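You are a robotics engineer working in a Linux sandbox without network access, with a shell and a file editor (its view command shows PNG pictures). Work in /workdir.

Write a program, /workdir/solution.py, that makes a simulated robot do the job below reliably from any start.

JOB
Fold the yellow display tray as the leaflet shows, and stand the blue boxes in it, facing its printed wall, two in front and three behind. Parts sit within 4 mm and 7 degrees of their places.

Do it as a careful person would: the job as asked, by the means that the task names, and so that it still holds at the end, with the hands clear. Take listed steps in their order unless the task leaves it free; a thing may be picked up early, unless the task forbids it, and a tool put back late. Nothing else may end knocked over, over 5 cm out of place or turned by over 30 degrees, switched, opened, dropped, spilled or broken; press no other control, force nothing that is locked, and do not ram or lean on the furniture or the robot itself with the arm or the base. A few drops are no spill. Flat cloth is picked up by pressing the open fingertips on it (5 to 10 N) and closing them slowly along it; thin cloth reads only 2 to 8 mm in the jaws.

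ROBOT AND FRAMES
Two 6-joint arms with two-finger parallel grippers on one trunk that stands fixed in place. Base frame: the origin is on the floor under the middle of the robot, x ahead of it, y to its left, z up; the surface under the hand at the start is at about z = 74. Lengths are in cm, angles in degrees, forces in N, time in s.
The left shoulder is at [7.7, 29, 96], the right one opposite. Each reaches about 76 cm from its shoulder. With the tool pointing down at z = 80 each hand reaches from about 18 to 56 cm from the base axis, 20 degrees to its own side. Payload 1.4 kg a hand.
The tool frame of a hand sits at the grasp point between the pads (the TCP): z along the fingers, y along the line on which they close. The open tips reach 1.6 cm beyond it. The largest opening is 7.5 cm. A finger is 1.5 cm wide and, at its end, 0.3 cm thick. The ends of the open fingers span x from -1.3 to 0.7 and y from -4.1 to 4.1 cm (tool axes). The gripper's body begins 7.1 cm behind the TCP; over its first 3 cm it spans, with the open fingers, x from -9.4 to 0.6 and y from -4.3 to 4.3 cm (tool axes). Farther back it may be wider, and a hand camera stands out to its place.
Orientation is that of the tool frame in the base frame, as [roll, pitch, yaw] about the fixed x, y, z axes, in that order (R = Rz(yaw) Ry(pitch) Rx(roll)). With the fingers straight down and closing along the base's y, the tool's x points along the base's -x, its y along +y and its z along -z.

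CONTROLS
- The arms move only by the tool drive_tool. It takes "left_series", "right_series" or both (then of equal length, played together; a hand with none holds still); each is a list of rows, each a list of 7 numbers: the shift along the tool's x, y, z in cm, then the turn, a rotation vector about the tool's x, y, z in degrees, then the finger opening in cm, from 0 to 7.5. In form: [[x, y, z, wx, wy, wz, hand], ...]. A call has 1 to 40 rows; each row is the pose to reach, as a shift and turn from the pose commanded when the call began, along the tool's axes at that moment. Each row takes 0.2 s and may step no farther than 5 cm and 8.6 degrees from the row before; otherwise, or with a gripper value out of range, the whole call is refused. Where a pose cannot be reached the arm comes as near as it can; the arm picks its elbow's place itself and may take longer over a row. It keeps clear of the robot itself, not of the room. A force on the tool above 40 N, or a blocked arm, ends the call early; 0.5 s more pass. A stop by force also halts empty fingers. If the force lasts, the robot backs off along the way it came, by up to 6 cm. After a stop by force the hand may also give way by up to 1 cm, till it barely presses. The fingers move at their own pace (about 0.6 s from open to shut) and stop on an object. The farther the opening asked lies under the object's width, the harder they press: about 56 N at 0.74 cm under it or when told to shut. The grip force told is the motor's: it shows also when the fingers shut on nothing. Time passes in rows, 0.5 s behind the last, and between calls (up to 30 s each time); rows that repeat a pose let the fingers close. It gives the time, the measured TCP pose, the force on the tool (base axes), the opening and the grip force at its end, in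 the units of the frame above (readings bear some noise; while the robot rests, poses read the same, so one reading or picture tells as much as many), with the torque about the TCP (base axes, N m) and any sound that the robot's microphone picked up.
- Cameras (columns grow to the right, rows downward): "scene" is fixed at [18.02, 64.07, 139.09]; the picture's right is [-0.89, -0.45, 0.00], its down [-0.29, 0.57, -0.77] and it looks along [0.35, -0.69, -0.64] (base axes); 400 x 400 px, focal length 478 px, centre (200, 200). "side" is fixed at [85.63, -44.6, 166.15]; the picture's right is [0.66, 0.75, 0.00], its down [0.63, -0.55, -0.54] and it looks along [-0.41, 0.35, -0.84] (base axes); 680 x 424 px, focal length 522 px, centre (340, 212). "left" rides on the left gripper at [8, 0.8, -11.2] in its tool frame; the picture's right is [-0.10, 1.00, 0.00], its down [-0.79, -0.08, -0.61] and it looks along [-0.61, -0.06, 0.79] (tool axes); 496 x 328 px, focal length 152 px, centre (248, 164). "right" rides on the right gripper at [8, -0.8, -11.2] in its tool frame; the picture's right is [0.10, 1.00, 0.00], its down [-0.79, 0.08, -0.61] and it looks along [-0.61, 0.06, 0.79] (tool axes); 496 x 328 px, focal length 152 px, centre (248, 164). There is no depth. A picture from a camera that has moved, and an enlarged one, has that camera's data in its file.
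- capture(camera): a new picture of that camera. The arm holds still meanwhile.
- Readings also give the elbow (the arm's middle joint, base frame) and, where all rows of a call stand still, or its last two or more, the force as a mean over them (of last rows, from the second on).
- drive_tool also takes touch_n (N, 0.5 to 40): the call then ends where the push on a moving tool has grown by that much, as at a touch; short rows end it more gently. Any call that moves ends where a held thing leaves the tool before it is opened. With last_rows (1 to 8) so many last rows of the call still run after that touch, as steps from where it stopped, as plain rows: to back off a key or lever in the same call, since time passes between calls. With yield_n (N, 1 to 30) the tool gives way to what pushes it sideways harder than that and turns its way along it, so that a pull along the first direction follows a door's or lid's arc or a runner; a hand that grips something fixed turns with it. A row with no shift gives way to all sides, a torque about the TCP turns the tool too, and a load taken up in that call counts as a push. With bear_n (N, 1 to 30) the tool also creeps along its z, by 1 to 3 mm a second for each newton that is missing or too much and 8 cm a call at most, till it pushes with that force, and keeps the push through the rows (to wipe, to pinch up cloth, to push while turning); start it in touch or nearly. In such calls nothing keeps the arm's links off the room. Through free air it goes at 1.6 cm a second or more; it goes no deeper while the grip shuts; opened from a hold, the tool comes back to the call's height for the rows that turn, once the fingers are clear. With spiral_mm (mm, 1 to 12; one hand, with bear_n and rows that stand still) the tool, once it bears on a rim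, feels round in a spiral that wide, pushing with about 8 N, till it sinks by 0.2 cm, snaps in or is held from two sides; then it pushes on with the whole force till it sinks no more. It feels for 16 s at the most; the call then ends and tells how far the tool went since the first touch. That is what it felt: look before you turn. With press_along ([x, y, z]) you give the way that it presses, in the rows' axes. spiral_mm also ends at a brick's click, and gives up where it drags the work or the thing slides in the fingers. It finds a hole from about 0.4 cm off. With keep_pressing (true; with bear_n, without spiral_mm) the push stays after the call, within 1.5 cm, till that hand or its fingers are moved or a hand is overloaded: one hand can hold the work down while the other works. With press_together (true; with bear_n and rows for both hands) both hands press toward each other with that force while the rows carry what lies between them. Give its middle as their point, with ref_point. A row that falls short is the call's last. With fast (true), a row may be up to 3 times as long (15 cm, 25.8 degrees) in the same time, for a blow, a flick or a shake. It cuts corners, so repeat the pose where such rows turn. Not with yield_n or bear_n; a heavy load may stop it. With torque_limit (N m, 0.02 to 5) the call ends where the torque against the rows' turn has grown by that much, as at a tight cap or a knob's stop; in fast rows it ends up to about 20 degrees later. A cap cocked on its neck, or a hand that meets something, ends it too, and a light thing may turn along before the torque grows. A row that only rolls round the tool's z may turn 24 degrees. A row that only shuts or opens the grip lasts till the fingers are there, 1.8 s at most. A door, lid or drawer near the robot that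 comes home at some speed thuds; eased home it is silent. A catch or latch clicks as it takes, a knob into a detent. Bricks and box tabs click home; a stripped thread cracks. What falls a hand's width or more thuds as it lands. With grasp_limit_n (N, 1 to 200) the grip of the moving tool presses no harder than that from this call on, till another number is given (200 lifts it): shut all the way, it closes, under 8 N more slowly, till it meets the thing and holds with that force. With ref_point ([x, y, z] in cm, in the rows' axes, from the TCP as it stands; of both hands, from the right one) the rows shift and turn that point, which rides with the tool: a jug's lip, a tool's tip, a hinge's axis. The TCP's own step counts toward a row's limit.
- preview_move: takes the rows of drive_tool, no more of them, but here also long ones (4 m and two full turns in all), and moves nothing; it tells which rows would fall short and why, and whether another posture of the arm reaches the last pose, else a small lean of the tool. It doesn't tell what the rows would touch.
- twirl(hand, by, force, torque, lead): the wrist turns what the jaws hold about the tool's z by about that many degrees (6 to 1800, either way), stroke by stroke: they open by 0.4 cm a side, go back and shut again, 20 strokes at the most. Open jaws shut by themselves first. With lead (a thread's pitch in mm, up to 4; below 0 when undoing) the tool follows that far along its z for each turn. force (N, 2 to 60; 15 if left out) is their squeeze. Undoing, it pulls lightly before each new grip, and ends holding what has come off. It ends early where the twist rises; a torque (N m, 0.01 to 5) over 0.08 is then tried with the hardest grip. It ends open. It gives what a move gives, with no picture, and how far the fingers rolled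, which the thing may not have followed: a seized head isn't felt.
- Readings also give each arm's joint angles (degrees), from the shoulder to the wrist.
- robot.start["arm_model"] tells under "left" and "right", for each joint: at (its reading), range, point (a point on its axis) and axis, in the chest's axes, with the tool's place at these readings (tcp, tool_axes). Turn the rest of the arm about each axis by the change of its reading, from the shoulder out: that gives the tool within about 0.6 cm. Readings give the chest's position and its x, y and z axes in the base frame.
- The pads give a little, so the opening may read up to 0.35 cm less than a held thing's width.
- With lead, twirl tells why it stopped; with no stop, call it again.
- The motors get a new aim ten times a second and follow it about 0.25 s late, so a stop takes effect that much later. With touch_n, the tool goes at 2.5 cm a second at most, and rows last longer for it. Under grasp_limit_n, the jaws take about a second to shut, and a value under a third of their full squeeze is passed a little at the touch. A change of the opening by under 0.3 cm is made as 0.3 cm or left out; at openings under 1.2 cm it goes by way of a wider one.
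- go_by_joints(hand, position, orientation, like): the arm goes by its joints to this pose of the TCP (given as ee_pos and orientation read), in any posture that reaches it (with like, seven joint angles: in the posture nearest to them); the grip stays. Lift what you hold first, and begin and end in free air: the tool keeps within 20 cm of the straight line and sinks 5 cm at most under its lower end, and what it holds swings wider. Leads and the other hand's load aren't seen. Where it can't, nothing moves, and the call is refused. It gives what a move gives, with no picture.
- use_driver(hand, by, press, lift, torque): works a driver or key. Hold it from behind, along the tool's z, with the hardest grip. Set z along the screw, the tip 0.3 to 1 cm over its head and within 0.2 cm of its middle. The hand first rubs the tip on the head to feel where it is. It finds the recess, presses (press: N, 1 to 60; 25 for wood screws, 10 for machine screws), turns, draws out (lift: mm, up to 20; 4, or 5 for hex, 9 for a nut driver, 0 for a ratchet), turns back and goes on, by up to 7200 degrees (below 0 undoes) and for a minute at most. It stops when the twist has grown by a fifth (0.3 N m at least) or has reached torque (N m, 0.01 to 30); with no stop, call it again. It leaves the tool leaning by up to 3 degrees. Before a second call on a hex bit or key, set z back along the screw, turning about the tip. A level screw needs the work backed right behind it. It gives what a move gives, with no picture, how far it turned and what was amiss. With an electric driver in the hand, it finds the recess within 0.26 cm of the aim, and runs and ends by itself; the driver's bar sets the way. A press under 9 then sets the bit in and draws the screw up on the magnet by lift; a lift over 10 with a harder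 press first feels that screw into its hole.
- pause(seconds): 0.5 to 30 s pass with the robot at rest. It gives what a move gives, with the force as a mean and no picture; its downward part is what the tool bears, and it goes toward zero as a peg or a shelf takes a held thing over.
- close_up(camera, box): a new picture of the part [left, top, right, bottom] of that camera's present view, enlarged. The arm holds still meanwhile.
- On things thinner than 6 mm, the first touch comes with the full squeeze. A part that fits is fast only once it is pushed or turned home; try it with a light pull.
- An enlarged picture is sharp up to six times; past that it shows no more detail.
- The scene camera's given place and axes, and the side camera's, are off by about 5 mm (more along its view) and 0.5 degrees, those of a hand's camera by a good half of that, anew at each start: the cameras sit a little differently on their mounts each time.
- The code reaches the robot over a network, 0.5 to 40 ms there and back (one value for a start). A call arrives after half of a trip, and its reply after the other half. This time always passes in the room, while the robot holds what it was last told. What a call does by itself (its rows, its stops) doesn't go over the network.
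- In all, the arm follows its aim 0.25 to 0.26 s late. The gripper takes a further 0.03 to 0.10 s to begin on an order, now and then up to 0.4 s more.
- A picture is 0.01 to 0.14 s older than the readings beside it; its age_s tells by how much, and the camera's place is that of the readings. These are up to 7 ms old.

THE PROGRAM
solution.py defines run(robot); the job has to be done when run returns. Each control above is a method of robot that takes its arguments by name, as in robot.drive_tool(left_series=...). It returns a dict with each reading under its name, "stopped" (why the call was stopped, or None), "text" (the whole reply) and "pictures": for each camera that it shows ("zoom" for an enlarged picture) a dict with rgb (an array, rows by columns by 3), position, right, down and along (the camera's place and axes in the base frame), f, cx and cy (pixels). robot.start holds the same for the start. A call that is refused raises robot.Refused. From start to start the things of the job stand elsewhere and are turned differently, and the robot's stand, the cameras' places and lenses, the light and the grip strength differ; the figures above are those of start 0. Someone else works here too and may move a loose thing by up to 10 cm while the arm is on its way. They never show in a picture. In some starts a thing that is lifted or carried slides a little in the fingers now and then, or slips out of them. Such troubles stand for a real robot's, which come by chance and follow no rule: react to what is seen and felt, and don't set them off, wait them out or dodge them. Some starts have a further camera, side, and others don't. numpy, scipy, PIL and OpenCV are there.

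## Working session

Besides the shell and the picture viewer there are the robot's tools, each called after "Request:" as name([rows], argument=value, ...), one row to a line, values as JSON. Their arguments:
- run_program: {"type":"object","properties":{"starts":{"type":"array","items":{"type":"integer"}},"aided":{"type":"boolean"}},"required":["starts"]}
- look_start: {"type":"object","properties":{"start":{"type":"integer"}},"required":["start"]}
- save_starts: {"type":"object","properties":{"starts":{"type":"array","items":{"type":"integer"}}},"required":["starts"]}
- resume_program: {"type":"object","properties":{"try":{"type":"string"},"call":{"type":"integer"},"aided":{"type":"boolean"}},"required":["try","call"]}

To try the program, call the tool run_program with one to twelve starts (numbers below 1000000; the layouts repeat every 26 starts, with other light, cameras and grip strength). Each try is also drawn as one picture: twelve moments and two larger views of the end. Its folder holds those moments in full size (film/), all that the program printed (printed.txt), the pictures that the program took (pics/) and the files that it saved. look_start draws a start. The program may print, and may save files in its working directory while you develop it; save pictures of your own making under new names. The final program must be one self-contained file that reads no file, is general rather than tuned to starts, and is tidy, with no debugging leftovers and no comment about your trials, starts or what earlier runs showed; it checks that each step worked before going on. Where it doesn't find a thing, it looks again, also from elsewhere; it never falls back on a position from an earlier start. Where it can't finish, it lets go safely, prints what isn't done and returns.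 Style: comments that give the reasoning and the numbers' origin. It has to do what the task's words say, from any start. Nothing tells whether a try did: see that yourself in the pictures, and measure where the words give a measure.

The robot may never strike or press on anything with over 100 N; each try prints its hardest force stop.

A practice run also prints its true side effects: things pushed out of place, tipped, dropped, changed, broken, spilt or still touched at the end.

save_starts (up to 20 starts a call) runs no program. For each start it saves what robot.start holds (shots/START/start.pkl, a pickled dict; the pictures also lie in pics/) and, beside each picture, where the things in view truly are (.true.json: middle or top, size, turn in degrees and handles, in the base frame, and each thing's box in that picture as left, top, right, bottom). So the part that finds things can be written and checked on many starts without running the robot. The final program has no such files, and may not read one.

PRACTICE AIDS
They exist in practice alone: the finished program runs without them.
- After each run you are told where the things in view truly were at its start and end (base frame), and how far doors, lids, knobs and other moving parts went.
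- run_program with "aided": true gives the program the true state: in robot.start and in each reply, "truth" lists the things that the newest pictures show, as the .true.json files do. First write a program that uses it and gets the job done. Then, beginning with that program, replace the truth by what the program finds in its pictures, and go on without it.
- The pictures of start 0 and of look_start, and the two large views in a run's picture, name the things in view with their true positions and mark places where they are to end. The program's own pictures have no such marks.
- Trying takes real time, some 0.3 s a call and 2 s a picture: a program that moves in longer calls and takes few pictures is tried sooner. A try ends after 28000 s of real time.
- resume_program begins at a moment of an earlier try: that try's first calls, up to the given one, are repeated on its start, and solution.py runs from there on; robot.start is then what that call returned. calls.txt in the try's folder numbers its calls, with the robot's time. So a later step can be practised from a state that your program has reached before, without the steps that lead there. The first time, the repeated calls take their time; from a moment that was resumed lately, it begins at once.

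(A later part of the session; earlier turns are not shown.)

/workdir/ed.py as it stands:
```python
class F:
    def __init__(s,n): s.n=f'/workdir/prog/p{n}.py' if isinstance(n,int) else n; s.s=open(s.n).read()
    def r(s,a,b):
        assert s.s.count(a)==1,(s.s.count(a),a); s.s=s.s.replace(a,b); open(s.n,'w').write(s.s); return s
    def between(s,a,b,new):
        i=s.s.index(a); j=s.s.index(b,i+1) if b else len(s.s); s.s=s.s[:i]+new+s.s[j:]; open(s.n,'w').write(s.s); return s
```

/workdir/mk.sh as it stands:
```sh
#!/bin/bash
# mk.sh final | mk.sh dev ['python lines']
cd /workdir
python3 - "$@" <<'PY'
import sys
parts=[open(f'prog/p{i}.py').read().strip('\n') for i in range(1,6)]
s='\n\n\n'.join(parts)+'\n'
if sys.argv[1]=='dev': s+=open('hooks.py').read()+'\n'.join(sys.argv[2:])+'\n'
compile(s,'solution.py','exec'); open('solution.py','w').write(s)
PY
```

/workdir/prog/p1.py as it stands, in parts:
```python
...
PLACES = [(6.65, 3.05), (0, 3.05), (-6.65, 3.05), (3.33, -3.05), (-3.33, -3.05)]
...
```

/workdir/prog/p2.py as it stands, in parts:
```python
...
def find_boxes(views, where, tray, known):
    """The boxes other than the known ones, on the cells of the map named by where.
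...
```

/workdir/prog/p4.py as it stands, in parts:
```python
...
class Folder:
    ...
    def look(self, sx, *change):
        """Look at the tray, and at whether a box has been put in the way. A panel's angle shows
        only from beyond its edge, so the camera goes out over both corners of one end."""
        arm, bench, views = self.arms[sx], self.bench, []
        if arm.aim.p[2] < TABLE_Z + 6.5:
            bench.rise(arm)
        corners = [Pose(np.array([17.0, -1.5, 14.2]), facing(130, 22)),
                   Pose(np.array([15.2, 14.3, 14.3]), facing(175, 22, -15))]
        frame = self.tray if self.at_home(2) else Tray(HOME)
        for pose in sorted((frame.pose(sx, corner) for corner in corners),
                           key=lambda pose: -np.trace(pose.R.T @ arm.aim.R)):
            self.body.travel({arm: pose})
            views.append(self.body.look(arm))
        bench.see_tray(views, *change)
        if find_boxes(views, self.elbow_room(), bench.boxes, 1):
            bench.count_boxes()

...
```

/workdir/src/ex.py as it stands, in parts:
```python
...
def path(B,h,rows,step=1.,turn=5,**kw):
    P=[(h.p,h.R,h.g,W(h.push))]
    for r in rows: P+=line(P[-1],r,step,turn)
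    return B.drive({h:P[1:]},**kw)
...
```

```bash
cd /workdir; ls runs/075_start10 | head -20; grep -h -i "hardest" -r runs/07*/*.txt | head; sed -i 's/if find_boxes(views, self.elbow_room(), bench.boxes, 1):/if find_boxes(views, self.elbow_room(), self.tray, bench.boxes, 1):/' prog/p4.py; cat > /tmp/e.py <<'E'
import sys; sys.path.insert(0,'/workdir')
from ed import F
F(2).r("def find_boxes(views, where, tray, known):","def find_boxes(views, where, tray, known, count):").r("The boxes other than the known ones, on the cells of the map named by where.","Up to count boxes other than the known ones, on the cells of the map named by where.").r("found, where, count = [], where.copy(), len(PLACES) - len(known)","found, where = [], where.copy()")
F(3).r("find_boxes(views, self.open, self.tray, kept)","find_boxes(views, self.open, self.tray, kept, len(PLACES) - len(kept))")
E
python3 /tmp/e.py; export OMP_NUM_THREADS=1 OPENBLAS_NUM_THREADS=1; (python3 mock.py 13 14 15 16 | cut -c1-300 &  python3 mock.py 6 18 19 20 | cut -c1-300; wait)
```

```text
calls.txt
film
film.png
out.txt
pics
printed.txt
solution.py
states.pkl
views.pkl
13 6s 709s | r0(28,-25)>(28,-42)^3 SLIDE l0(42,30)>(29,30)^3 r0(42,-29)>(52,-38)^3 END r0(55,-28)>T^9 l0(29,30)>T^7 l0(57,32)>T^12 r0(52,-38)>T^12 r0(28,-42)>T^12
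14 6s 752s | l0(34,19)>(29,30)^3 SLIDE l0(46,30)>(56,28)^3 r0(46,-40)>(46,-44)^3 r0(37,-33)>(35,-44)^3 END r30(60,-32)>(53,-32)^3 r0(53,-32)>T^9 l0(29,30)>T^7 l0(56,28)>T^12 r0(35,-44)>T^12 r0(46,-44)>T^12
15 7s 750s | l30(41,21)>(60,24)^12 SLIDE l42(50,24)>(59,13)^3 r0(47,-37)>(52,-36)^3 r0(37,-36)>(36,-44)^3 END l0(59,13)>T^9 l0(60,24)>T^12 r0(52,-36)>T^12 r0(36,-44)>T^12 r42(70,-26)>(53,-28)^3 r0(53,-28)>T^12
16 6s 750s | r0(39,-28)>(40,-44)^3 r0(37,-17)>(24,-32)^3 SLIDE l0(48,35)>(29,32)^3 r0(48,-32)>(52,-36)^3 END r0(24,-32)>T^9 l0(29,32)>T^7 l30(64,29)>(53,30)^3 l0(53,30)>T^12 r0(52,-36)>T^12 r0(40,-44)>T^12
6 7s 759s | l30(44,21)>(62,24)^12 SLIDE l30(53,26)>(59,13)^12 r0(46,-37)>(52,-36)^3 r0(34,-33)>(34,-44)^3 END l0(59,13)>T^9 l0(62,24)>T^12 r0(52,-36)>T^12 r0(34,-44)>T^12 r42(68,-28)>(53,-29)^3 r0(53,-29)>T^12
18 6s 732s | r0(39,-28)>(40,-44)^3 SLIDE l42(38,26)>(59,13)^3 END r0(50,-32)>T^9 l0(59,13)>T^12 l30(62,23)>(53,25)^3 l0(53,25)>T^12 r0(40,-44)>T^12 r15(58,-37)>(53,-35)^3 r0(53,-35)>T^12
19 6s 723s | l15(52,31)>(58,30)^3 r0(30,-21)>(24,-32)^3 SLIDE l0(36,30)>(29,30)^3 END r0(52,-30)>T^9 r15(59,-28)>(53,-28)^3 r0(53,-28)>T^12 l0(29,30)>T^12 r0(24,-32)>T^9 l0(58,30)>T^12
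20 7s 743s | l0(43,24)>(56,28)^3 l42(36,17)>(62,20)^3 SLIDE r0(46,-31)>(53,-34)^3 r0(32,-29)>(28,-42)^3 END r0(53,-34)>T^9 l0(62,20)>T^12 l0(56,28)>T^12 r0(28,-42)>T^9 r42(66,-25)>(53,-28)^3 r0(53,-28)>T^12
```

```bash
cd /workdir; ./mk.sh dev 'MAXGO=6' 'MAXCARRY=22'
```

```text
(no output)
```

Request:
run_program(starts=[13,14,15,16,18,20], aided=true)

```text
start 13: the program ran to its end; ended at 1442 s after 880 calls; force stops 0; side effects: none; picture: runs/076_start13/film.png
truly, at the start (base frame, cm): yellow display tray middle [47.4, 1.2, 74.1], turned -112.0 degrees; cistern block box middle [42.2, 29.8, 78.1], turned -54.0 degrees; cistern block box middle [56.9, 31.9, 78.1], turned -52.0 degrees; cistern block box middle [28.2, -25.4, 78.1], turned -97.0 degrees; cistern block box middle [42.2, -28.7, 78.1], turned 85.0 degrees; cistern block box middle [55.2, -28.2, 78.1], turned -95.0 degrees; yellow display tray right front ear middle [33.3, -8.3, 74.1], turned to 0.0 degrees (shut 90.0, open 0.0); yellow display tray left front ear middle [44.0, 17.8, 74.1], turned to 0.0 degrees (shut 90.0, open 0.0); yellow display tray right wall top middle [40.9, -14.5, 74.1], turned to 0.0 degrees (shut 90.0, open 0.0); yellow display tray right outer wall middle [42.0, -11.8, 74.1], turned to 0.0 degrees (shut 90.0, open 0.0); yellow display tray right inner wall middle [39.8, -17.3, 74.1], turned to 0.0 degrees (shut 90.0, open 0.0); yellow display tray front wall middle [38.5, 4.8, 74.1], turned to 0.0 degrees (shut 90.0, open 0.0); yellow display tray left outer wall middle [52.7, 14.1, 74.1], turned to 0.0 degrees (shut 90.0, open 0.0); yellow display tray left wall top middle [53.9, 16.9, 74.1], turned to 0.0 degrees (shut 90.0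, open 0.0); yellow display tray left inner wall middle [55.0, 19.6, 74.1], turned to 0.0 degrees (shut 90.0, open 0.0); yellow display tray right back ear middle [50.7, -15.5, 74.1], turned to 0.0 degrees (shut 90.0, open 0.0)
truly, at the end (base frame, cm): yellow display tray middle [37.5, -0.9, 74.1], turned -99.0 degrees; cistern block box middle [40.4, -1.4, 78.4], turned -98.0 degrees; cistern block box middle [41.6, 5.1, 78.4], turned -100.0 degrees; cistern block box middle [35.7, 2.7, 78.4], turned -98.0 degrees; cistern block box middle [34.0, -3.9, 78.4], turned -100.0 degrees; cistern block box middle [39.5, -8.0, 78.4], turned -99.0 degrees; yellow display tray left wall top middle [39.3, 9.9, 79.5], turned to 90.3 degrees (shut 90.0, open 0.0); yellow display tray left inner wall middle [39.2, 9.6, 76.8], turned to 89.0 degrees (shut 90.0, open 0.0); yellow display tray left outer wall middle [39.3, 10.3, 76.8], turned to 89.5 degrees (shut 90.0, open 0.0); yellow display tray left back ear middle [43.1, 9.3, 76.7], turned to 89.6 degrees (shut 90.0, open 0.0); yellow display tray left front ear middle [35.5, 10.5, 76.7], turned to 89.6 degrees (shut 90.0, open 0.0); yellow display tray back wall middle [44.4, -2.0, 76.8], turned to 89.5 degrees (shut 90.0, open 0.0); yellow display tray front wall middle [30.7, 0.2, 76.8], turned to 89.8 degrees (shut 90.0, open 0.0); yellow display tray right wall top middle [35.8, -11.8, 79.5], turned to 88.3 degrees (shut 90.0, open 0.0); yellow display tray right inner wall middle [35.9, -11.4, 76.9], turned to 91.0 degrees (shut 90.0, open 0.0); yellow display tray right back ear middle [39.6, -12.4, 76.7], turned to 89.6 degrees (shut 90.0, open 0.0)
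truly, parts that move: yellow display tray right front ear turns from 90 (shut) to 0 (open) degrees: 0 at the start, -77.2 to 162.7 on the way, 89.6 at the end; yellow display tray left front ear turns from 90 (shut) to 0 (open) degrees: 0 at the start, -77.2 to 162.7 on the way, 89.6 at the end; yellow display tray right wall top turns from 90 (shut) to 0 (open) degrees: 0 at the start, 0 to 97.7 on the way, 88.3 at the end; yellow display tray right outer wall turns from 90 (shut) to 0 (open) degrees: 0 at the start, -0.7 to 90.5 on the way, 89.5 at the end; yellow display tray right inner wall turns from 90 (shut) to 0 (open) degrees: 0 at the start, 0 to 106.7 on the way, 91 at the end; yellow display tray front wall turns from 90 (shut) to 0 (open) degrees: 0 at the start, 0 to 160.8 on the way, 89.8 at the end; yellow display tray left outer wall turns from 90 (shut) to 0 (open) degrees: 0 at the start, 0 to 90.6 on the way, 89.5 at the end; yellow display tray left wall top turns from 90 (shut) to 0 (open) degrees: 0 at the start, -0.1 to 97.9 on the way, 90.3 at the end
standing the boxes in the tray: a box cannot be moved from where it is; looking again

start 14: the program ran to its end; ended at 1124 s after 633 calls; force stops 0; side effects: none; picture: runs/076_start14/film.png
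truly, at the start (base frame, cm): yellow display tray middle [50.1, -4.3, 74.1], turned -65.0 degrees; cistern block box middle [34.4, 19.0, 78.1], turned 37.0 degrees; cistern block box middle [46.5, 29.8, 78.1], turned -117.0 degrees; cistern block box middle [36.9, -32.7, 78.1], turned -50.0 degrees; cistern block box middle [45.9, -39.7, 78.1], turned 86.0 degrees; cistern block box middle [59.5, -31.9, 78.1], turned -95.0 degrees; yellow display tray left front ear middle [35.7, 4.6, 74.1], turned to 0.0 degrees (shut 90.0, open 0.0); yellow display tray left inner wall middle [41.8, 13.8, 74.1], turned to 0.0 degrees (shut 90.0, open 0.0); yellow display tray left wall top middle [43.0, 11.1, 74.1], turned to 0.0 degrees (shut 90.0, open 0.0); yellow display tray left outer wall middle [44.3, 8.4, 74.1], turned to 0.0 degrees (shut 90.0, open 0.0); yellow display tray front wall middle [41.4, -8.3, 74.1], turned to 0.0 degrees (shut 90.0, open 0.0); yellow display tray left back ear middle [52.8, 12.4, 74.1], turned to 0.0 degrees (shut 90.0, open 0.0); yellow display tray right front ear middle [47.3, -21.0, 74.1], turned to 0.0 degrees (shut 90.0, open 0.0); yellow display tray back wall middle [58.8, -0.3, 74.1], turned to 0.0 degrees (shut 90.0, open 0.0); yellow display tray right outer wall middle [55.9, -17.0, 74.1], turned to 0.0 degrees (shut 90.0, open 0.0); yellow display tray right wall top middle [57.1, -19.8, 74.1], turned to 0.0 degrees (shut 90.0, open 0.0)
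truly, at the end (base frame, cm): yellow display tray middle [36.7, -1.1, 74.1], turned -92.0 degrees; cistern block box middle [39.7, -1.4, 78.4], turned -92.0 degrees; cistern block box middle [39.3, -8.0, 78.4], turned -93.0 degrees; cistern block box middle [33.4, -4.3, 78.4], turned -92.0 degrees; cistern block box middle [33.7, 2.4, 78.4], turned -92.0 degrees; cistern block box middle [40.3, 5.3, 78.4], turned -92.0 degrees; yellow display tray right wall top middle [36.2, -12.1, 79.5], turned to 85.4 degrees (shut 90.0, open 0.0); yellow display tray right front ear middle [32.4, -11.9, 76.7], turned to 89.6 degrees (shut 90.0, open 0.0); yellow display tray right outer wall middle [36.2, -12.4, 76.8], turned to 89.5 degrees (shut 90.0, open 0.0); yellow display tray right inner wall middle [36.3, -11.7, 76.9], turned to 93.8 degrees (shut 90.0, open 0.0); yellow display tray right back ear middle [40.1, -12.3, 76.7], turned to 89.6 degrees (shut 90.0, open 0.0); yellow display tray left wall top middle [37.2, 9.9, 79.5], turned to 89.6 degrees (shut 90.0, open 0.0); yellow display tray left front ear middle [33.4, 10.1, 76.7], turned to 89.6 degrees (shut 90.0, open 0.0); yellow display tray left outer wall middle [37.2, 10.2, 76.8], turned to 89.5 degrees (shut 90.0, open 0.0); yellow display tray left inner wall middle [37.2, 9.5, 76.8], turned to 89.6 degrees (shut 90.0, open 0.0); yellow display tray left back ear middle [41.0, 9.7, 76.7], turned to 89.6 degrees (shut 90.0, open 0.0)
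truly, parts that move: yellow display tray left front ear turns from 90 (shut) to 0 (open) degrees: 0 at the start, -42.1 to 162.3 on the way, 89.6 at the end; yellow display tray left inner wall turns from 90 (shut) to 0 (open) degrees: 0 at the start, 0 to 104.7 on the way, 89.6 at the end; yellow display tray left wall top turns from 90 (shut) to 0 (open) degrees: 0 at the start, -0.1 to 98.1 on the way, 89.6 at the end; yellow display tray left outer wall turns from 90 (shut) to 0 (open) degrees: 0 at the start, -0.1 to 90.6 on the way, 89.5 at the end; yellow display tray front wall turns from 90 (shut) to 0 (open) degrees: 0 at the start, 0 to 151.1 on the way, 89.4 at the end; yellow display tray left back ear turns from 90 (shut) to 0 (open) degrees: 0 at the start, -69.8 to 155.9 on the way, 89.6 at the end; yellow display tray right front ear turns from 90 (shut) to 0 (open) degrees: 0 at the start, -42.1 to 162.5 on the way, 89.6 at the end; yellow display tray back wall turns from 90 (shut) to 0 (open) degrees: 0 at the start, 0 to 159.4 on the way, 89.4 at the end
Done: the tray is locked and the five boxes stand in their places.

start 15: the program ran to its end; ended at 596 s after 331 calls; force stops 1, the hardest at 40 N; side effects: none; picture: runs/076_start15/film.png
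truly, at the start (base frame, cm): yellow display tray middle [52.3, -11.0, 74.1], turned -106.0 degrees; cistern block box middle [41.0, 21.0, 78.1], turned -121.0 degrees; cistern block box middle [49.8, 24.0, 78.1], turned -168.0 degrees; cistern block box middle [36.7, -36.0, 78.1], turned 171.0 degrees; cistern block box middle [47.4, -37.2, 78.1], turned 164.0 degrees; cistern block box middle [70.5, -26.2, 78.1], turned -107.0 degrees; yellow display tray right front ear middle [39.3, -21.9, 74.1], turned to 0.0 degrees (shut 90.0, open 0.0); yellow display tray right inner wall middle [46.7, -30.1, 74.1], turned to 0.0 degrees (shut 90.0, open 0.0); yellow display tray right wall top middle [47.5, -27.3, 74.1], turned to 0.0 degrees (shut 90.0, open 0.0); yellow display tray right outer wall middle [48.4, -24.5, 74.1], turned to 0.0 degrees (shut 90.0, open 0.0); yellow display tray left front ear middle [47.1, 5.1, 74.1], turned to 0.0 degrees (shut 90.0, open 0.0); yellow display tray front wall middle [43.1, -8.3, 74.1], turned to 0.0 degrees (shut 90.0, open 0.0); yellow display tray right back ear middle [57.4, -27.2, 74.1], turned to 0.0 degrees (shut 90.0, open 0.0); yellow display tray left outer wall middle [56.2, 2.4, 74.1], turned to 0.0 degrees (shut 90.0, open 0.0); yellow display tray left wall top middle [57.0, 5.3, 74.1], turned to 0.0 degrees (shut 90.0, open 0.0); yellow display tray left inner wall middle [57.8, 8.1, 74.1], turned to 0.0 degrees (shut 90.0, open 0.0)
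truly, at the end (base frame, cm): yellow display tray middle [36.6, -1.6, 74.1], turned -100.0 degrees; cistern block box middle [61.0, 22.3, 78.1], turned -39.0 degrees; cistern block box middle [59.5, 13.2, 78.1], turned -47.0 degrees; cistern block box middle [36.3, -43.8, 78.1], turned 155.0 degrees; cistern block box middle [52.8, -37.6, 78.1], turned 171.0 degrees; cistern block box middle [70.5, -26.2, 78.1], turned -107.0 degrees; yellow display tray left inner wall middle [40.0, 18.0, 74.7], turned to 9.9 degrees (shut 90.0, open 0.0); yellow display tray right back ear middle [42.9, -16.4, 76.6], turned to -33.2 degrees (shut 90.0, open 0.0); yellow display tray left wall top middle [39.5, 15.2, 74.2], turned to 0.1 degrees (shut 90.0, open 0.0); yellow display tray left outer wall middle [39.0, 12.2, 74.2], turned to 0.3 degrees (shut 90.0, open 0.0); yellow display tray left front ear middle [29.7, 13.9, 74.2], turned to 0.6 degrees (shut 90.0, open 0.0); yellow display tray left back ear middle [47.5, 10.3, 76.6], turned to -33.2 degrees (shut 90.0, open 0.0); yellow display tray back wall middle [43.5, -2.8, 76.8], turned to 87.8 degrees (shut 90.0, open 0.0); yellow display tray right outer wall middle [34.2, -15.4, 74.2], turned to 0.0 degrees (shut 90.0, open 0.0); yellow display tray right inner wall middle [33.3, -21.0, 75.1], turned to 21.0 degrees (shut 90.0, open 0.0); yellow display tray right wall top middle [33.7, -18.3, 74.2], turned to 0.1 degrees (shut 90.0, open 0.0)
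truly, parts that move: yellow display tray right front ear turns from 90 (shut) to 0 (open) degrees: 0 at the start, 0 to 0 on the way, 0 at the end; yellow display tray right inner wall turns from 90 (shut) to 0 (open) degrees: 0 at the start, 0 to 51.3 on the way, 21 at the end; yellow display tray right wall top turns from 90 (shut) to 0 (open) degrees: 0 at the start, -0.1 to 5.1 on the way, 0.1 at the end; yellow display tray right outer wall turns from 90 (shut) to 0 (open) degrees: 0 at the start, -0.1 to 0.1 on the way, 0 at the end; yellow display tray left front ear turns from 90 (shut) to 0 (open) degrees: 0 at the start, 0 to 0.7 on the way, 0.6 at the end; yellow display tray front wall turns from 90 (shut) to 0 (open) degrees: 0 at the start, 0 to 0.2 on the way, 0.1 at the end; yellow display tray right back ear turns from 90 (shut) to 0 (open) degrees: 0 at the start, -44.1 to 0 on the way, -33.2 at the end; yellow display tray left outer wall turns from 90 (shut) to 0 (open) degrees: 0 at the start, 0 to 1 on the way, 0.3 at the end
raising a long wall: stopped in row 14 (left hand): the force on the tool passed its limit at 40 N (the readings are from after the stop); the commanded pose is now the measured one; looking again
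raising a long wall: the tray is out of reach; looking again
raising a long wall: the tray is out of reach; looking again
raising a long wall: the tray is out of reach; looking again
raising a long wall: the tray is out of reach; looking again

start 16: the program ran to its end; ended at 915 s after 462 calls; force stops 0; side effects: none; picture: runs/076_start16/film.png
truly, at the start (base frame, cm): yellow display tray middle [46.8, 4.9, 74.1], turned -76.0 degrees; cistern block box middle [48.3, 34.7, 78.1], turned -64.0 degrees; cistern block box middle [64.0, 28.7, 78.1], turned -110.0 degrees; cistern block box middle [39.4, -27.6, 78.1], turned -92.0 degrees; cistern block box middle [37.1, -17.3, 78.1], turned -60.0 degrees; cistern block box middle [47.8, -32.5, 78.1], turned 109.0 degrees; yellow display tray left inner wall middle [41.9, 24.2, 74.1], turned to 0.0 degrees (shut 90.0, open 0.0); yellow display tray left wall top middle [42.7, 21.3, 74.1], turned to 0.0 degrees (shut 90.0, open 0.0); yellow display tray left front ear middle [34.2, 16.2, 74.1], turned to 0.0 degrees (shut 90.0, open 0.0); yellow display tray right inner wall middle [51.7, -14.4, 74.1], turned to 0.0 degrees (shut 90.0, open 0.0); yellow display tray right front ear middle [41.2, -11.1, 74.1], turned to 0.0 degrees (shut 90.0, open 0.0); yellow display tray left outer wall middle [43.4, 18.5, 74.1], turned to 0.0 degrees (shut 90.0, open 0.0)
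truly, at the end (base frame, cm): yellow display tray middle [36.9, -1.8, 74.1], turned -98.0 degrees; cistern block box middle [31.1, 31.8, 78.1], turned 5.0 degrees; cistern block box middle [64.0, 28.7, 78.1], turned -110.0 degrees; cistern block box middle [39.5, -45.5, 78.1], turned 155.0 degrees; cistern block box middle [51.1, -41.1, 78.1], turned 166.0 degrees; cistern block box middle [54.3, -33.5, 78.1], turned 177.0 degrees; yellow display tray right wall top middle [34.8, -16.3, 78.7], turned to 32.3 degrees (shut 90.0, open 0.0); yellow display tray left inner wall middle [39.8, 17.7, 75.2], turned to 20.5 degrees (shut 90.0, open 0.0); yellow display tray right inner wall middle [35.2, -13.9, 80.0], turned to 73.6 degrees (shut 90.0, open 0.0); yellow display tray right outer wall middle [35.1, -14.7, 76.3], turned to 52.1 degrees (shut 90.0, open 0.0); yellow display tray left wall top middle [39.4, 15.0, 74.2], turned to 0.4 degrees (shut 90.0, open 0.0); yellow display tray right front ear middle [31.6, -12.2, 76.6], turned to 88.5 degrees (shut 90.0, open 0.0); yellow display tray right back ear middle [39.2, -13.5, 76.8], turned to 85.7 degrees (shut 90.0, open 0.0); yellow display tray left front ear middle [34.9, 9.9, 76.6], turned to 84.4 degrees (shut 90.0, open 0.0); yellow display tray left outer wall middle [39.0, 12.0, 74.2], turned to 0.7 degrees (shut 90.0, open 0.0); yellow display tray left back ear middle [42.5, 8.8, 76.8], turned to 83.9 degrees (shut 90.0, open 0.0)
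truly, parts that move: yellow display tray left inner wall turns from 90 (shut) to 0 (open) degrees: 0 at the start, 0 to 50.3 on the way, 20.5 at the end; yellow display tray left wall top turns from 90 (shut) to 0 (open) degrees: 0 at the start, -0.1 to 4.8 on the way, 0.4 at the end; yellow display tray left front ear turns from 90 (shut) to 0 (open) degrees: 0 at the start, -76.9 to 162.4 on the way, 84.4 at the end; yellow display tray right inner wall turns from 90 (shut) to 0 (open) degrees: 0 at the start, 0 to 120.3 on the way, 73.6 at the end; yellow display tray right front ear turns from 90 (shut) to 0 (open) degrees: 0 at the start, -76.9 to 161.8 on the way, 88.5 at the end; yellow display tray left outer wall turns from 90 (shut) to 0 (open) degrees: 0 at the start, -0.1 to 0.7 on the way, 0.7 at the end; yellow display tray left back ear turns from 90 (shut) to 0 (open) degrees: 0 at the start, -38.6 to 154.3 on the way, 83.9 at the end; yellow display tray right wall top turns from 90 (shut) to 0 (open) degrees: 0 at the start, 0 to 92.4 on the way, 32.3 at the end
Not done: locking an end wall and all after it: it did not hold

start 18: the program ran to its end; ended at 1171 s after 655 calls; force stops 0; side effects: none; picture: runs/076_start18/film.png
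truly, at the start (base frame, cm): yellow display tray middle [51.8, -3.4, 74.1], turned -69.0 degrees; cistern block box middle [37.5, 26.5, 78.1], turned -116.0 degrees; cistern block box middle [62.1, 22.9, 78.1], turned -132.0 degrees; cistern block box middle [38.8, -28.2, 78.1], turned -71.0 degrees; cistern block box middle [50.2, -32.5, 78.1], turned -94.0 degrees; cistern block box middle [58.1, -37.4, 78.1], turned -75.0 degrees; yellow display tray front wall middle [42.9, -6.7, 74.1], turned to 0.0 degrees (shut 90.0, open 0.0); yellow display tray right front ear middle [47.9, -19.8, 74.1], turned to 0.0 degrees (shut 90.0, open 0.0); yellow display tray left front ear middle [38.0, 6.5, 74.1], turned to 0.0 degrees (shut 90.0, open 0.0); yellow display tray right outer wall middle [56.7, -16.4, 74.1], turned to 0.0 degrees (shut 90.0, open 0.0); yellow display tray left inner wall middle [44.8, 15.3, 74.1], turned to 0.0 degrees (shut 90.0, open 0.0); yellow display tray right wall top middle [57.8, -19.2, 74.1], turned to 0.0 degrees (shut 90.0, open 0.0); yellow display tray left wall top middle [45.8, 12.5, 74.1], turned to 0.0 degrees (shut 90.0, open 0.0); yellow display tray left outer wall middle [46.9, 9.7, 74.1], turned to 0.0 degrees (shut 90.0, open 0.0); yellow display tray right inner wall middle [58.8, -22.0, 74.1], turned to 0.0 degrees (shut 90.0, open 0.0); yellow display tray back wall middle [60.8, 0.0, 74.1], turned to 0.0 degrees (shut 90.0, open 0.0)
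truly, at the end (base frame, cm): yellow display tray middle [37.0, -2.0, 74.1], turned -95.0 degrees; cistern block box middle [39.4, -8.9, 78.4], turned -95.0 degrees; cistern block box middle [40.0, -2.2, 78.4], turned -96.0 degrees; cistern block box middle [33.5, -5.1, 78.4], turned -95.0 degrees; cistern block box middle [34.0, 1.6, 78.4], turned -95.0 degrees; cistern block box middle [40.3, 4.4, 78.4], turned -94.0 degrees; yellow display tray right wall top middle [36.0, -13.0, 79.5], turned to 88.1 degrees (shut 90.0, open 0.0); yellow display tray right outer wall middle [35.9, -13.3, 76.8], turned to 89.5 degrees (shut 90.0, open 0.0); yellow display tray right front ear middle [32.1, -12.6, 76.7], turned to 89.6 degrees (shut 90.0, open 0.0); yellow display tray right inner wall middle [36.0, -12.6, 76.9], turned to 91.2 degrees (shut 90.0, open 0.0); yellow display tray right back ear middle [39.8, -13.3, 76.7], turned to 89.6 degrees (shut 90.0, open 0.0); yellow display tray left wall top middle [38.0, 9.0, 79.5], turned to 90.3 degrees (shut 90.0, open 0.0); yellow display tray left front ear middle [34.1, 9.3, 76.7], turned to 89.6 degrees (shut 90.0, open 0.0); yellow display tray left outer wall middle [38.0, 9.3, 76.8], turned to 89.5 degrees (shut 90.0, open 0.0); yellow display tray left inner wall middle [37.9, 8.6, 76.8], turned to 88.9 degrees (shut 90.0, open 0.0); yellow display tray left back ear middle [41.8, 8.6, 76.7], turned to 89.6 degrees (shut 90.0, open 0.0)
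truly, parts that move: yellow display tray front wall turns from 90 (shut) to 0 (open) degrees: 0 at the start, 0 to 160.7 on the way, 89.4 at the end; yellow display tray right front ear turns from 90 (shut) to 0 (open) degrees: 0 at the start, -77 to 162.4 on the way, 89.6 at the end; yellow display tray left front ear turns from 90 (shut) to 0 (open) degrees: 0 at the start, -77 to 162.6 on the way, 89.6 at the end; yellow display tray right outer wall turns from 90 (shut) to 0 (open) degrees: 0 at the start, -0.1 to 90.7 on the way, 89.5 at the end; yellow display tray left inner wall turns from 90 (shut) to 0 (open) degrees: 0 at the start, -0.3 to 105.3 on the way, 88.9 at the end; yellow display tray right wall top turns from 90 (shut) to 0 (open) degrees: 0 at the start, -0.1 to 91.3 on the way, 88.1 at the end; yellow display tray left wall top turns from 90 (shut) to 0 (open) degrees: 0 at the start, -0.2 to 98.3 on the way, 90.3 at the end; yellow display tray left outer wall turns from 90 (shut) to 0 (open) degrees: 0 at the start, -0.1 to 90.6 on the way, 89.5 at the end
Done: the tray is locked and the five boxes stand in their places.

start 20: the program ran to its end; ended at 1164 s after 562 calls; force stops 2, the hardest at 62 N; side effects: none; picture: runs/076_start20/film.png
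truly, at the start (base frame, cm): yellow display tray middle [49.4, -3.8, 74.1], turned -88.0 degrees; cistern block box middle [35.8, 17.4, 78.1], turned 173.0 degrees; cistern block box middle [42.9, 24.0, 78.1], turned -79.0 degrees; cistern block box middle [32.4, -29.3, 78.1], turned -65.0 degrees; cistern block box middle [46.3, -31.2, 78.1], turned 143.0 degrees; cistern block box middle [65.9, -25.4, 78.1], turned -117.0 degrees; yellow display tray left front ear middle [39.6, 10.0, 74.1], turned to 0.0 degrees (shut 90.0, open 0.0); yellow display tray front wall middle [39.9, -4.1, 74.1], turned to 0.0 degrees (shut 90.0, open 0.0); yellow display tray left outer wall middle [49.0, 10.2, 74.1], turned to 0.0 degrees (shut 90.0, open 0.0); yellow display tray left wall top middle [48.9, 13.2, 74.1], turned to 0.0 degrees (shut 90.0, open 0.0); yellow display tray left inner wall middle [48.8, 16.1, 74.1], turned to 0.0 degrees (shut 90.0, open 0.0); yellow display tray right front ear middle [40.4, -18.1, 74.1], turned to 0.0 degrees (shut 90.0, open 0.0); yellow display tray left back ear middle [58.4, 10.6, 74.1], turned to 0.0 degrees (shut 90.0, open 0.0); yellow display tray back wall middle [59.0, -3.5, 74.1], turned to 0.0 degrees (shut 90.0, open 0.0); yellow display tray right outer wall middle [49.9, -17.8, 74.1], turned to 0.0 degrees (shut 90.0, open 0.0); yellow display tray right inner wall middle [50.1, -23.7, 74.1], turned to 0.0 degrees (shut 90.0, open 0.0)
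truly, at the end (base frame, cm): yellow display tray middle [36.2, -3.4, 74.1], turned -96.0 degrees; cistern block box middle [62.4, 19.8, 78.1], turned -41.0 degrees; cistern block box middle [56.5, 27.6, 78.1], turned -2.0 degrees; cistern block box middle [31.7, -44.3, 78.1], turned 151.0 degrees; cistern block box middle [53.2, -34.0, 78.1], turned 175.0 degrees; cistern block box middle [65.9, -25.4, 78.1], turned -117.0 degrees; yellow display tray right wall top middle [35.0, -14.4, 79.5], turned to 90.1 degrees (shut 90.0, open 0.0); yellow display tray right outer wall middle [34.9, -14.7, 76.8], turned to 89.5 degrees (shut 90.0, open 0.0); yellow display tray left inner wall middle [38.0, 13.3, 77.3], turned to 77.4 degrees (shut 90.0, open 0.0); yellow display tray right inner wall middle [35.0, -14.0, 76.8], turned to 89.1 degrees (shut 90.0, open 0.0); yellow display tray right back ear middle [38.9, -14.8, 76.8], turned to 89.6 degrees (shut 90.0, open 0.0); yellow display tray left wall top middle [38.0, 13.5, 74.6], turned to 18.4 degrees (shut 90.0, open 0.0); yellow display tray left outer wall middle [37.7, 10.5, 74.3], turned to 3.3 degrees (shut 90.0, open 0.0); yellow display tray left front ear middle [33.6, 8.0, 76.7], turned to 88.6 degrees (shut 90.0, open 0.0); yellow display tray left back ear middle [41.3, 7.5, 76.8], turned to 82.3 degrees (shut 90.0, open 0.0); yellow display tray front wall middle [29.3, -2.7, 76.8], turned to 90.0 degrees (shut 90.0, open 0.0)
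truly, parts that move: yellow display tray left front ear turns from 90 (shut) to 0 (open) degrees: 0 at the start, -43 to 162.9 on the way, 88.6 at the end; yellow display tray front wall turns from 90 (shut) to 0 (open) degrees: 0 at the start, 0 to 151.3 on the way, 90 at the end; yellow display tray left outer wall turns from 90 (shut) to 0 (open) degrees: 0 at the start, -0.1 to 90.6 on the way, 3.3 at the end; yellow display tray left wall top turns from 90 (shut) to 0 (open) degrees: 0 at the start, -0.4 to 58.9 on the way, 18.4 at the end; yellow display tray left inner wall turns from 90 (shut) to 0 (open) degrees: 0 at the start, 0 to 131.8 on the way, 77.4 at the end; yellow display tray right front ear turns from 90 (shut) to 0 (open) degrees: 0 at the start, -43 to 162.1 on the way, 89.6 at the end; yellow display tray left back ear turns from 90 (shut) to 0 (open) degrees: 0 at the start, -39.3 to 152.9 on the way, 82.3 at the end; yellow display tray back wall turns from 90 (shut) to 0 (open) degrees: 0 at the start, 0 to 150.3 on the way, 88 at the end
raising a long wall: stopped in row 9 (left hand): the force on the tool passed its limit at 40 N (the readings are from after the stop); the commanded pose is now the measured one; looking again
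locking an end wall: stopped in row 13 (right hand): the force on the tool passed its limit at 62 N (the readings are from after the stop); the commanded pose is now the measured one; looking again
Not done: locking an end wall and all after it: stopped in row 13 (right hand): the force on the tool passed its limit at 62 N (the readings are from after the stop); the commanded pose is now the measured one
```

```bash
cd /workdir; python3 lg.py 076 f n | cut -c1-900
```

```text
== 076_start13
S@38 b@38 b@53 b@76 b@92 F@106:21 F@117:22 W@128:14 W@142:29 W@153:67 W@163:85? W@178:91 W@193:13 W@209:27 W@220:63 W@232:83 W@247:90 E@262:84 E@277:84 E@287:84 E@302:84 C@312:91 P@332 C@345:90 P@365 b@383 | at ['365', '709']
== 076_start14
S@38 b@38 S@62 b@71 b@86 b@101 F@116:14 F@127:24 F@138:21 W@149:12 W@163:28 W@174:68 W@185:85 W@200:91 W@215:14 W@231:29 W@242:62 W@253:85 E@268:84 E@283:84 E@293:84 E@308:84 C@318:91 P@338 C@351:90 P@371 b@389 | at ['371', '750']
== 076_start15
S@38 b@38 S@64 b@73 b@88 b@103 F@117:23 F@128:19? W@139:-1? W@153:6? W@164 [169 STOP stopped in row 14 (left hand): the force on the tool passed its l]:14?:14?:14? W@198:33? W@212:69? W@225:87? S@240 [240 PRINT raising a long wall: the tray is out of reach; looking again]??? S@265 [265 PRINT raising a long wall: the tray is out of reach; looking again]??? S@287 [287 PRINT raising a long wall: the tray is out of reach; looking again]??? S@309 [309 PRINT raising a long wall: the tray is out of reach; looking again]??? | at 
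== 076_start16
S@38 b@38 b@60 S@83 b@92 b@107 F@124:21 F@135:20 W@146:-1 W@160:-1 W@171:4 W@182:15 W@193:35 W@204:70 W@218:88 W@233:8 W@249:24 W@260:34 W@271:66 W@284:84 W@299:91 E@314:84 E@329:84 E@339:85 E@354:84 C@364:93 P@384? C@398:92 P@409? C@423:52? C@435:54? C@447:54? | at ['447', '876']
== 076_start18
S@38 b@38 b@64 b@80 F@95:12 F@106:24 F@117:14? F@128:20 W@139:14 W@153:31 W@164:68 W@175:87 W@190:11 W@206:25 W@217:35 W@228:61 W@239:84 W@254:91 E@269:85 E@284:84 E@294:85 E@309:84 C@319:92 P@339 C@352:91 P@372 b@390 | at ['372', '754']
== 076_start20
S@38 b@38 b@52 S@76 b@85 b@100 F@115:20 F@126:16 F@137:28 W@148:5 W@162 [167 STOP stopped in row 9 (left hand): the force on the tool passed its li] W@197:20 W@211:34 W@222:70 W@233:88 W@248:13 W@264:25 W@275:36 W@286:64 W@298:85 E@313:83 E@328:84 E@338:83 E@353:84 C@363:92 P@383 C@396:56? C@416 [427 v85 FAIL (36.3 -1.7 -95.6) W 85 88 E 89 89 83 84 R 89 89 89 L 56 74 23]? [428 STOP stopped in row 13 (right hand): the force on the tool passed its ]:2?:2? S@453? C@462:6? C@476 E@476:84? E@491:84?:84? C@517 E@517:84 | at ['517', '1052']
```

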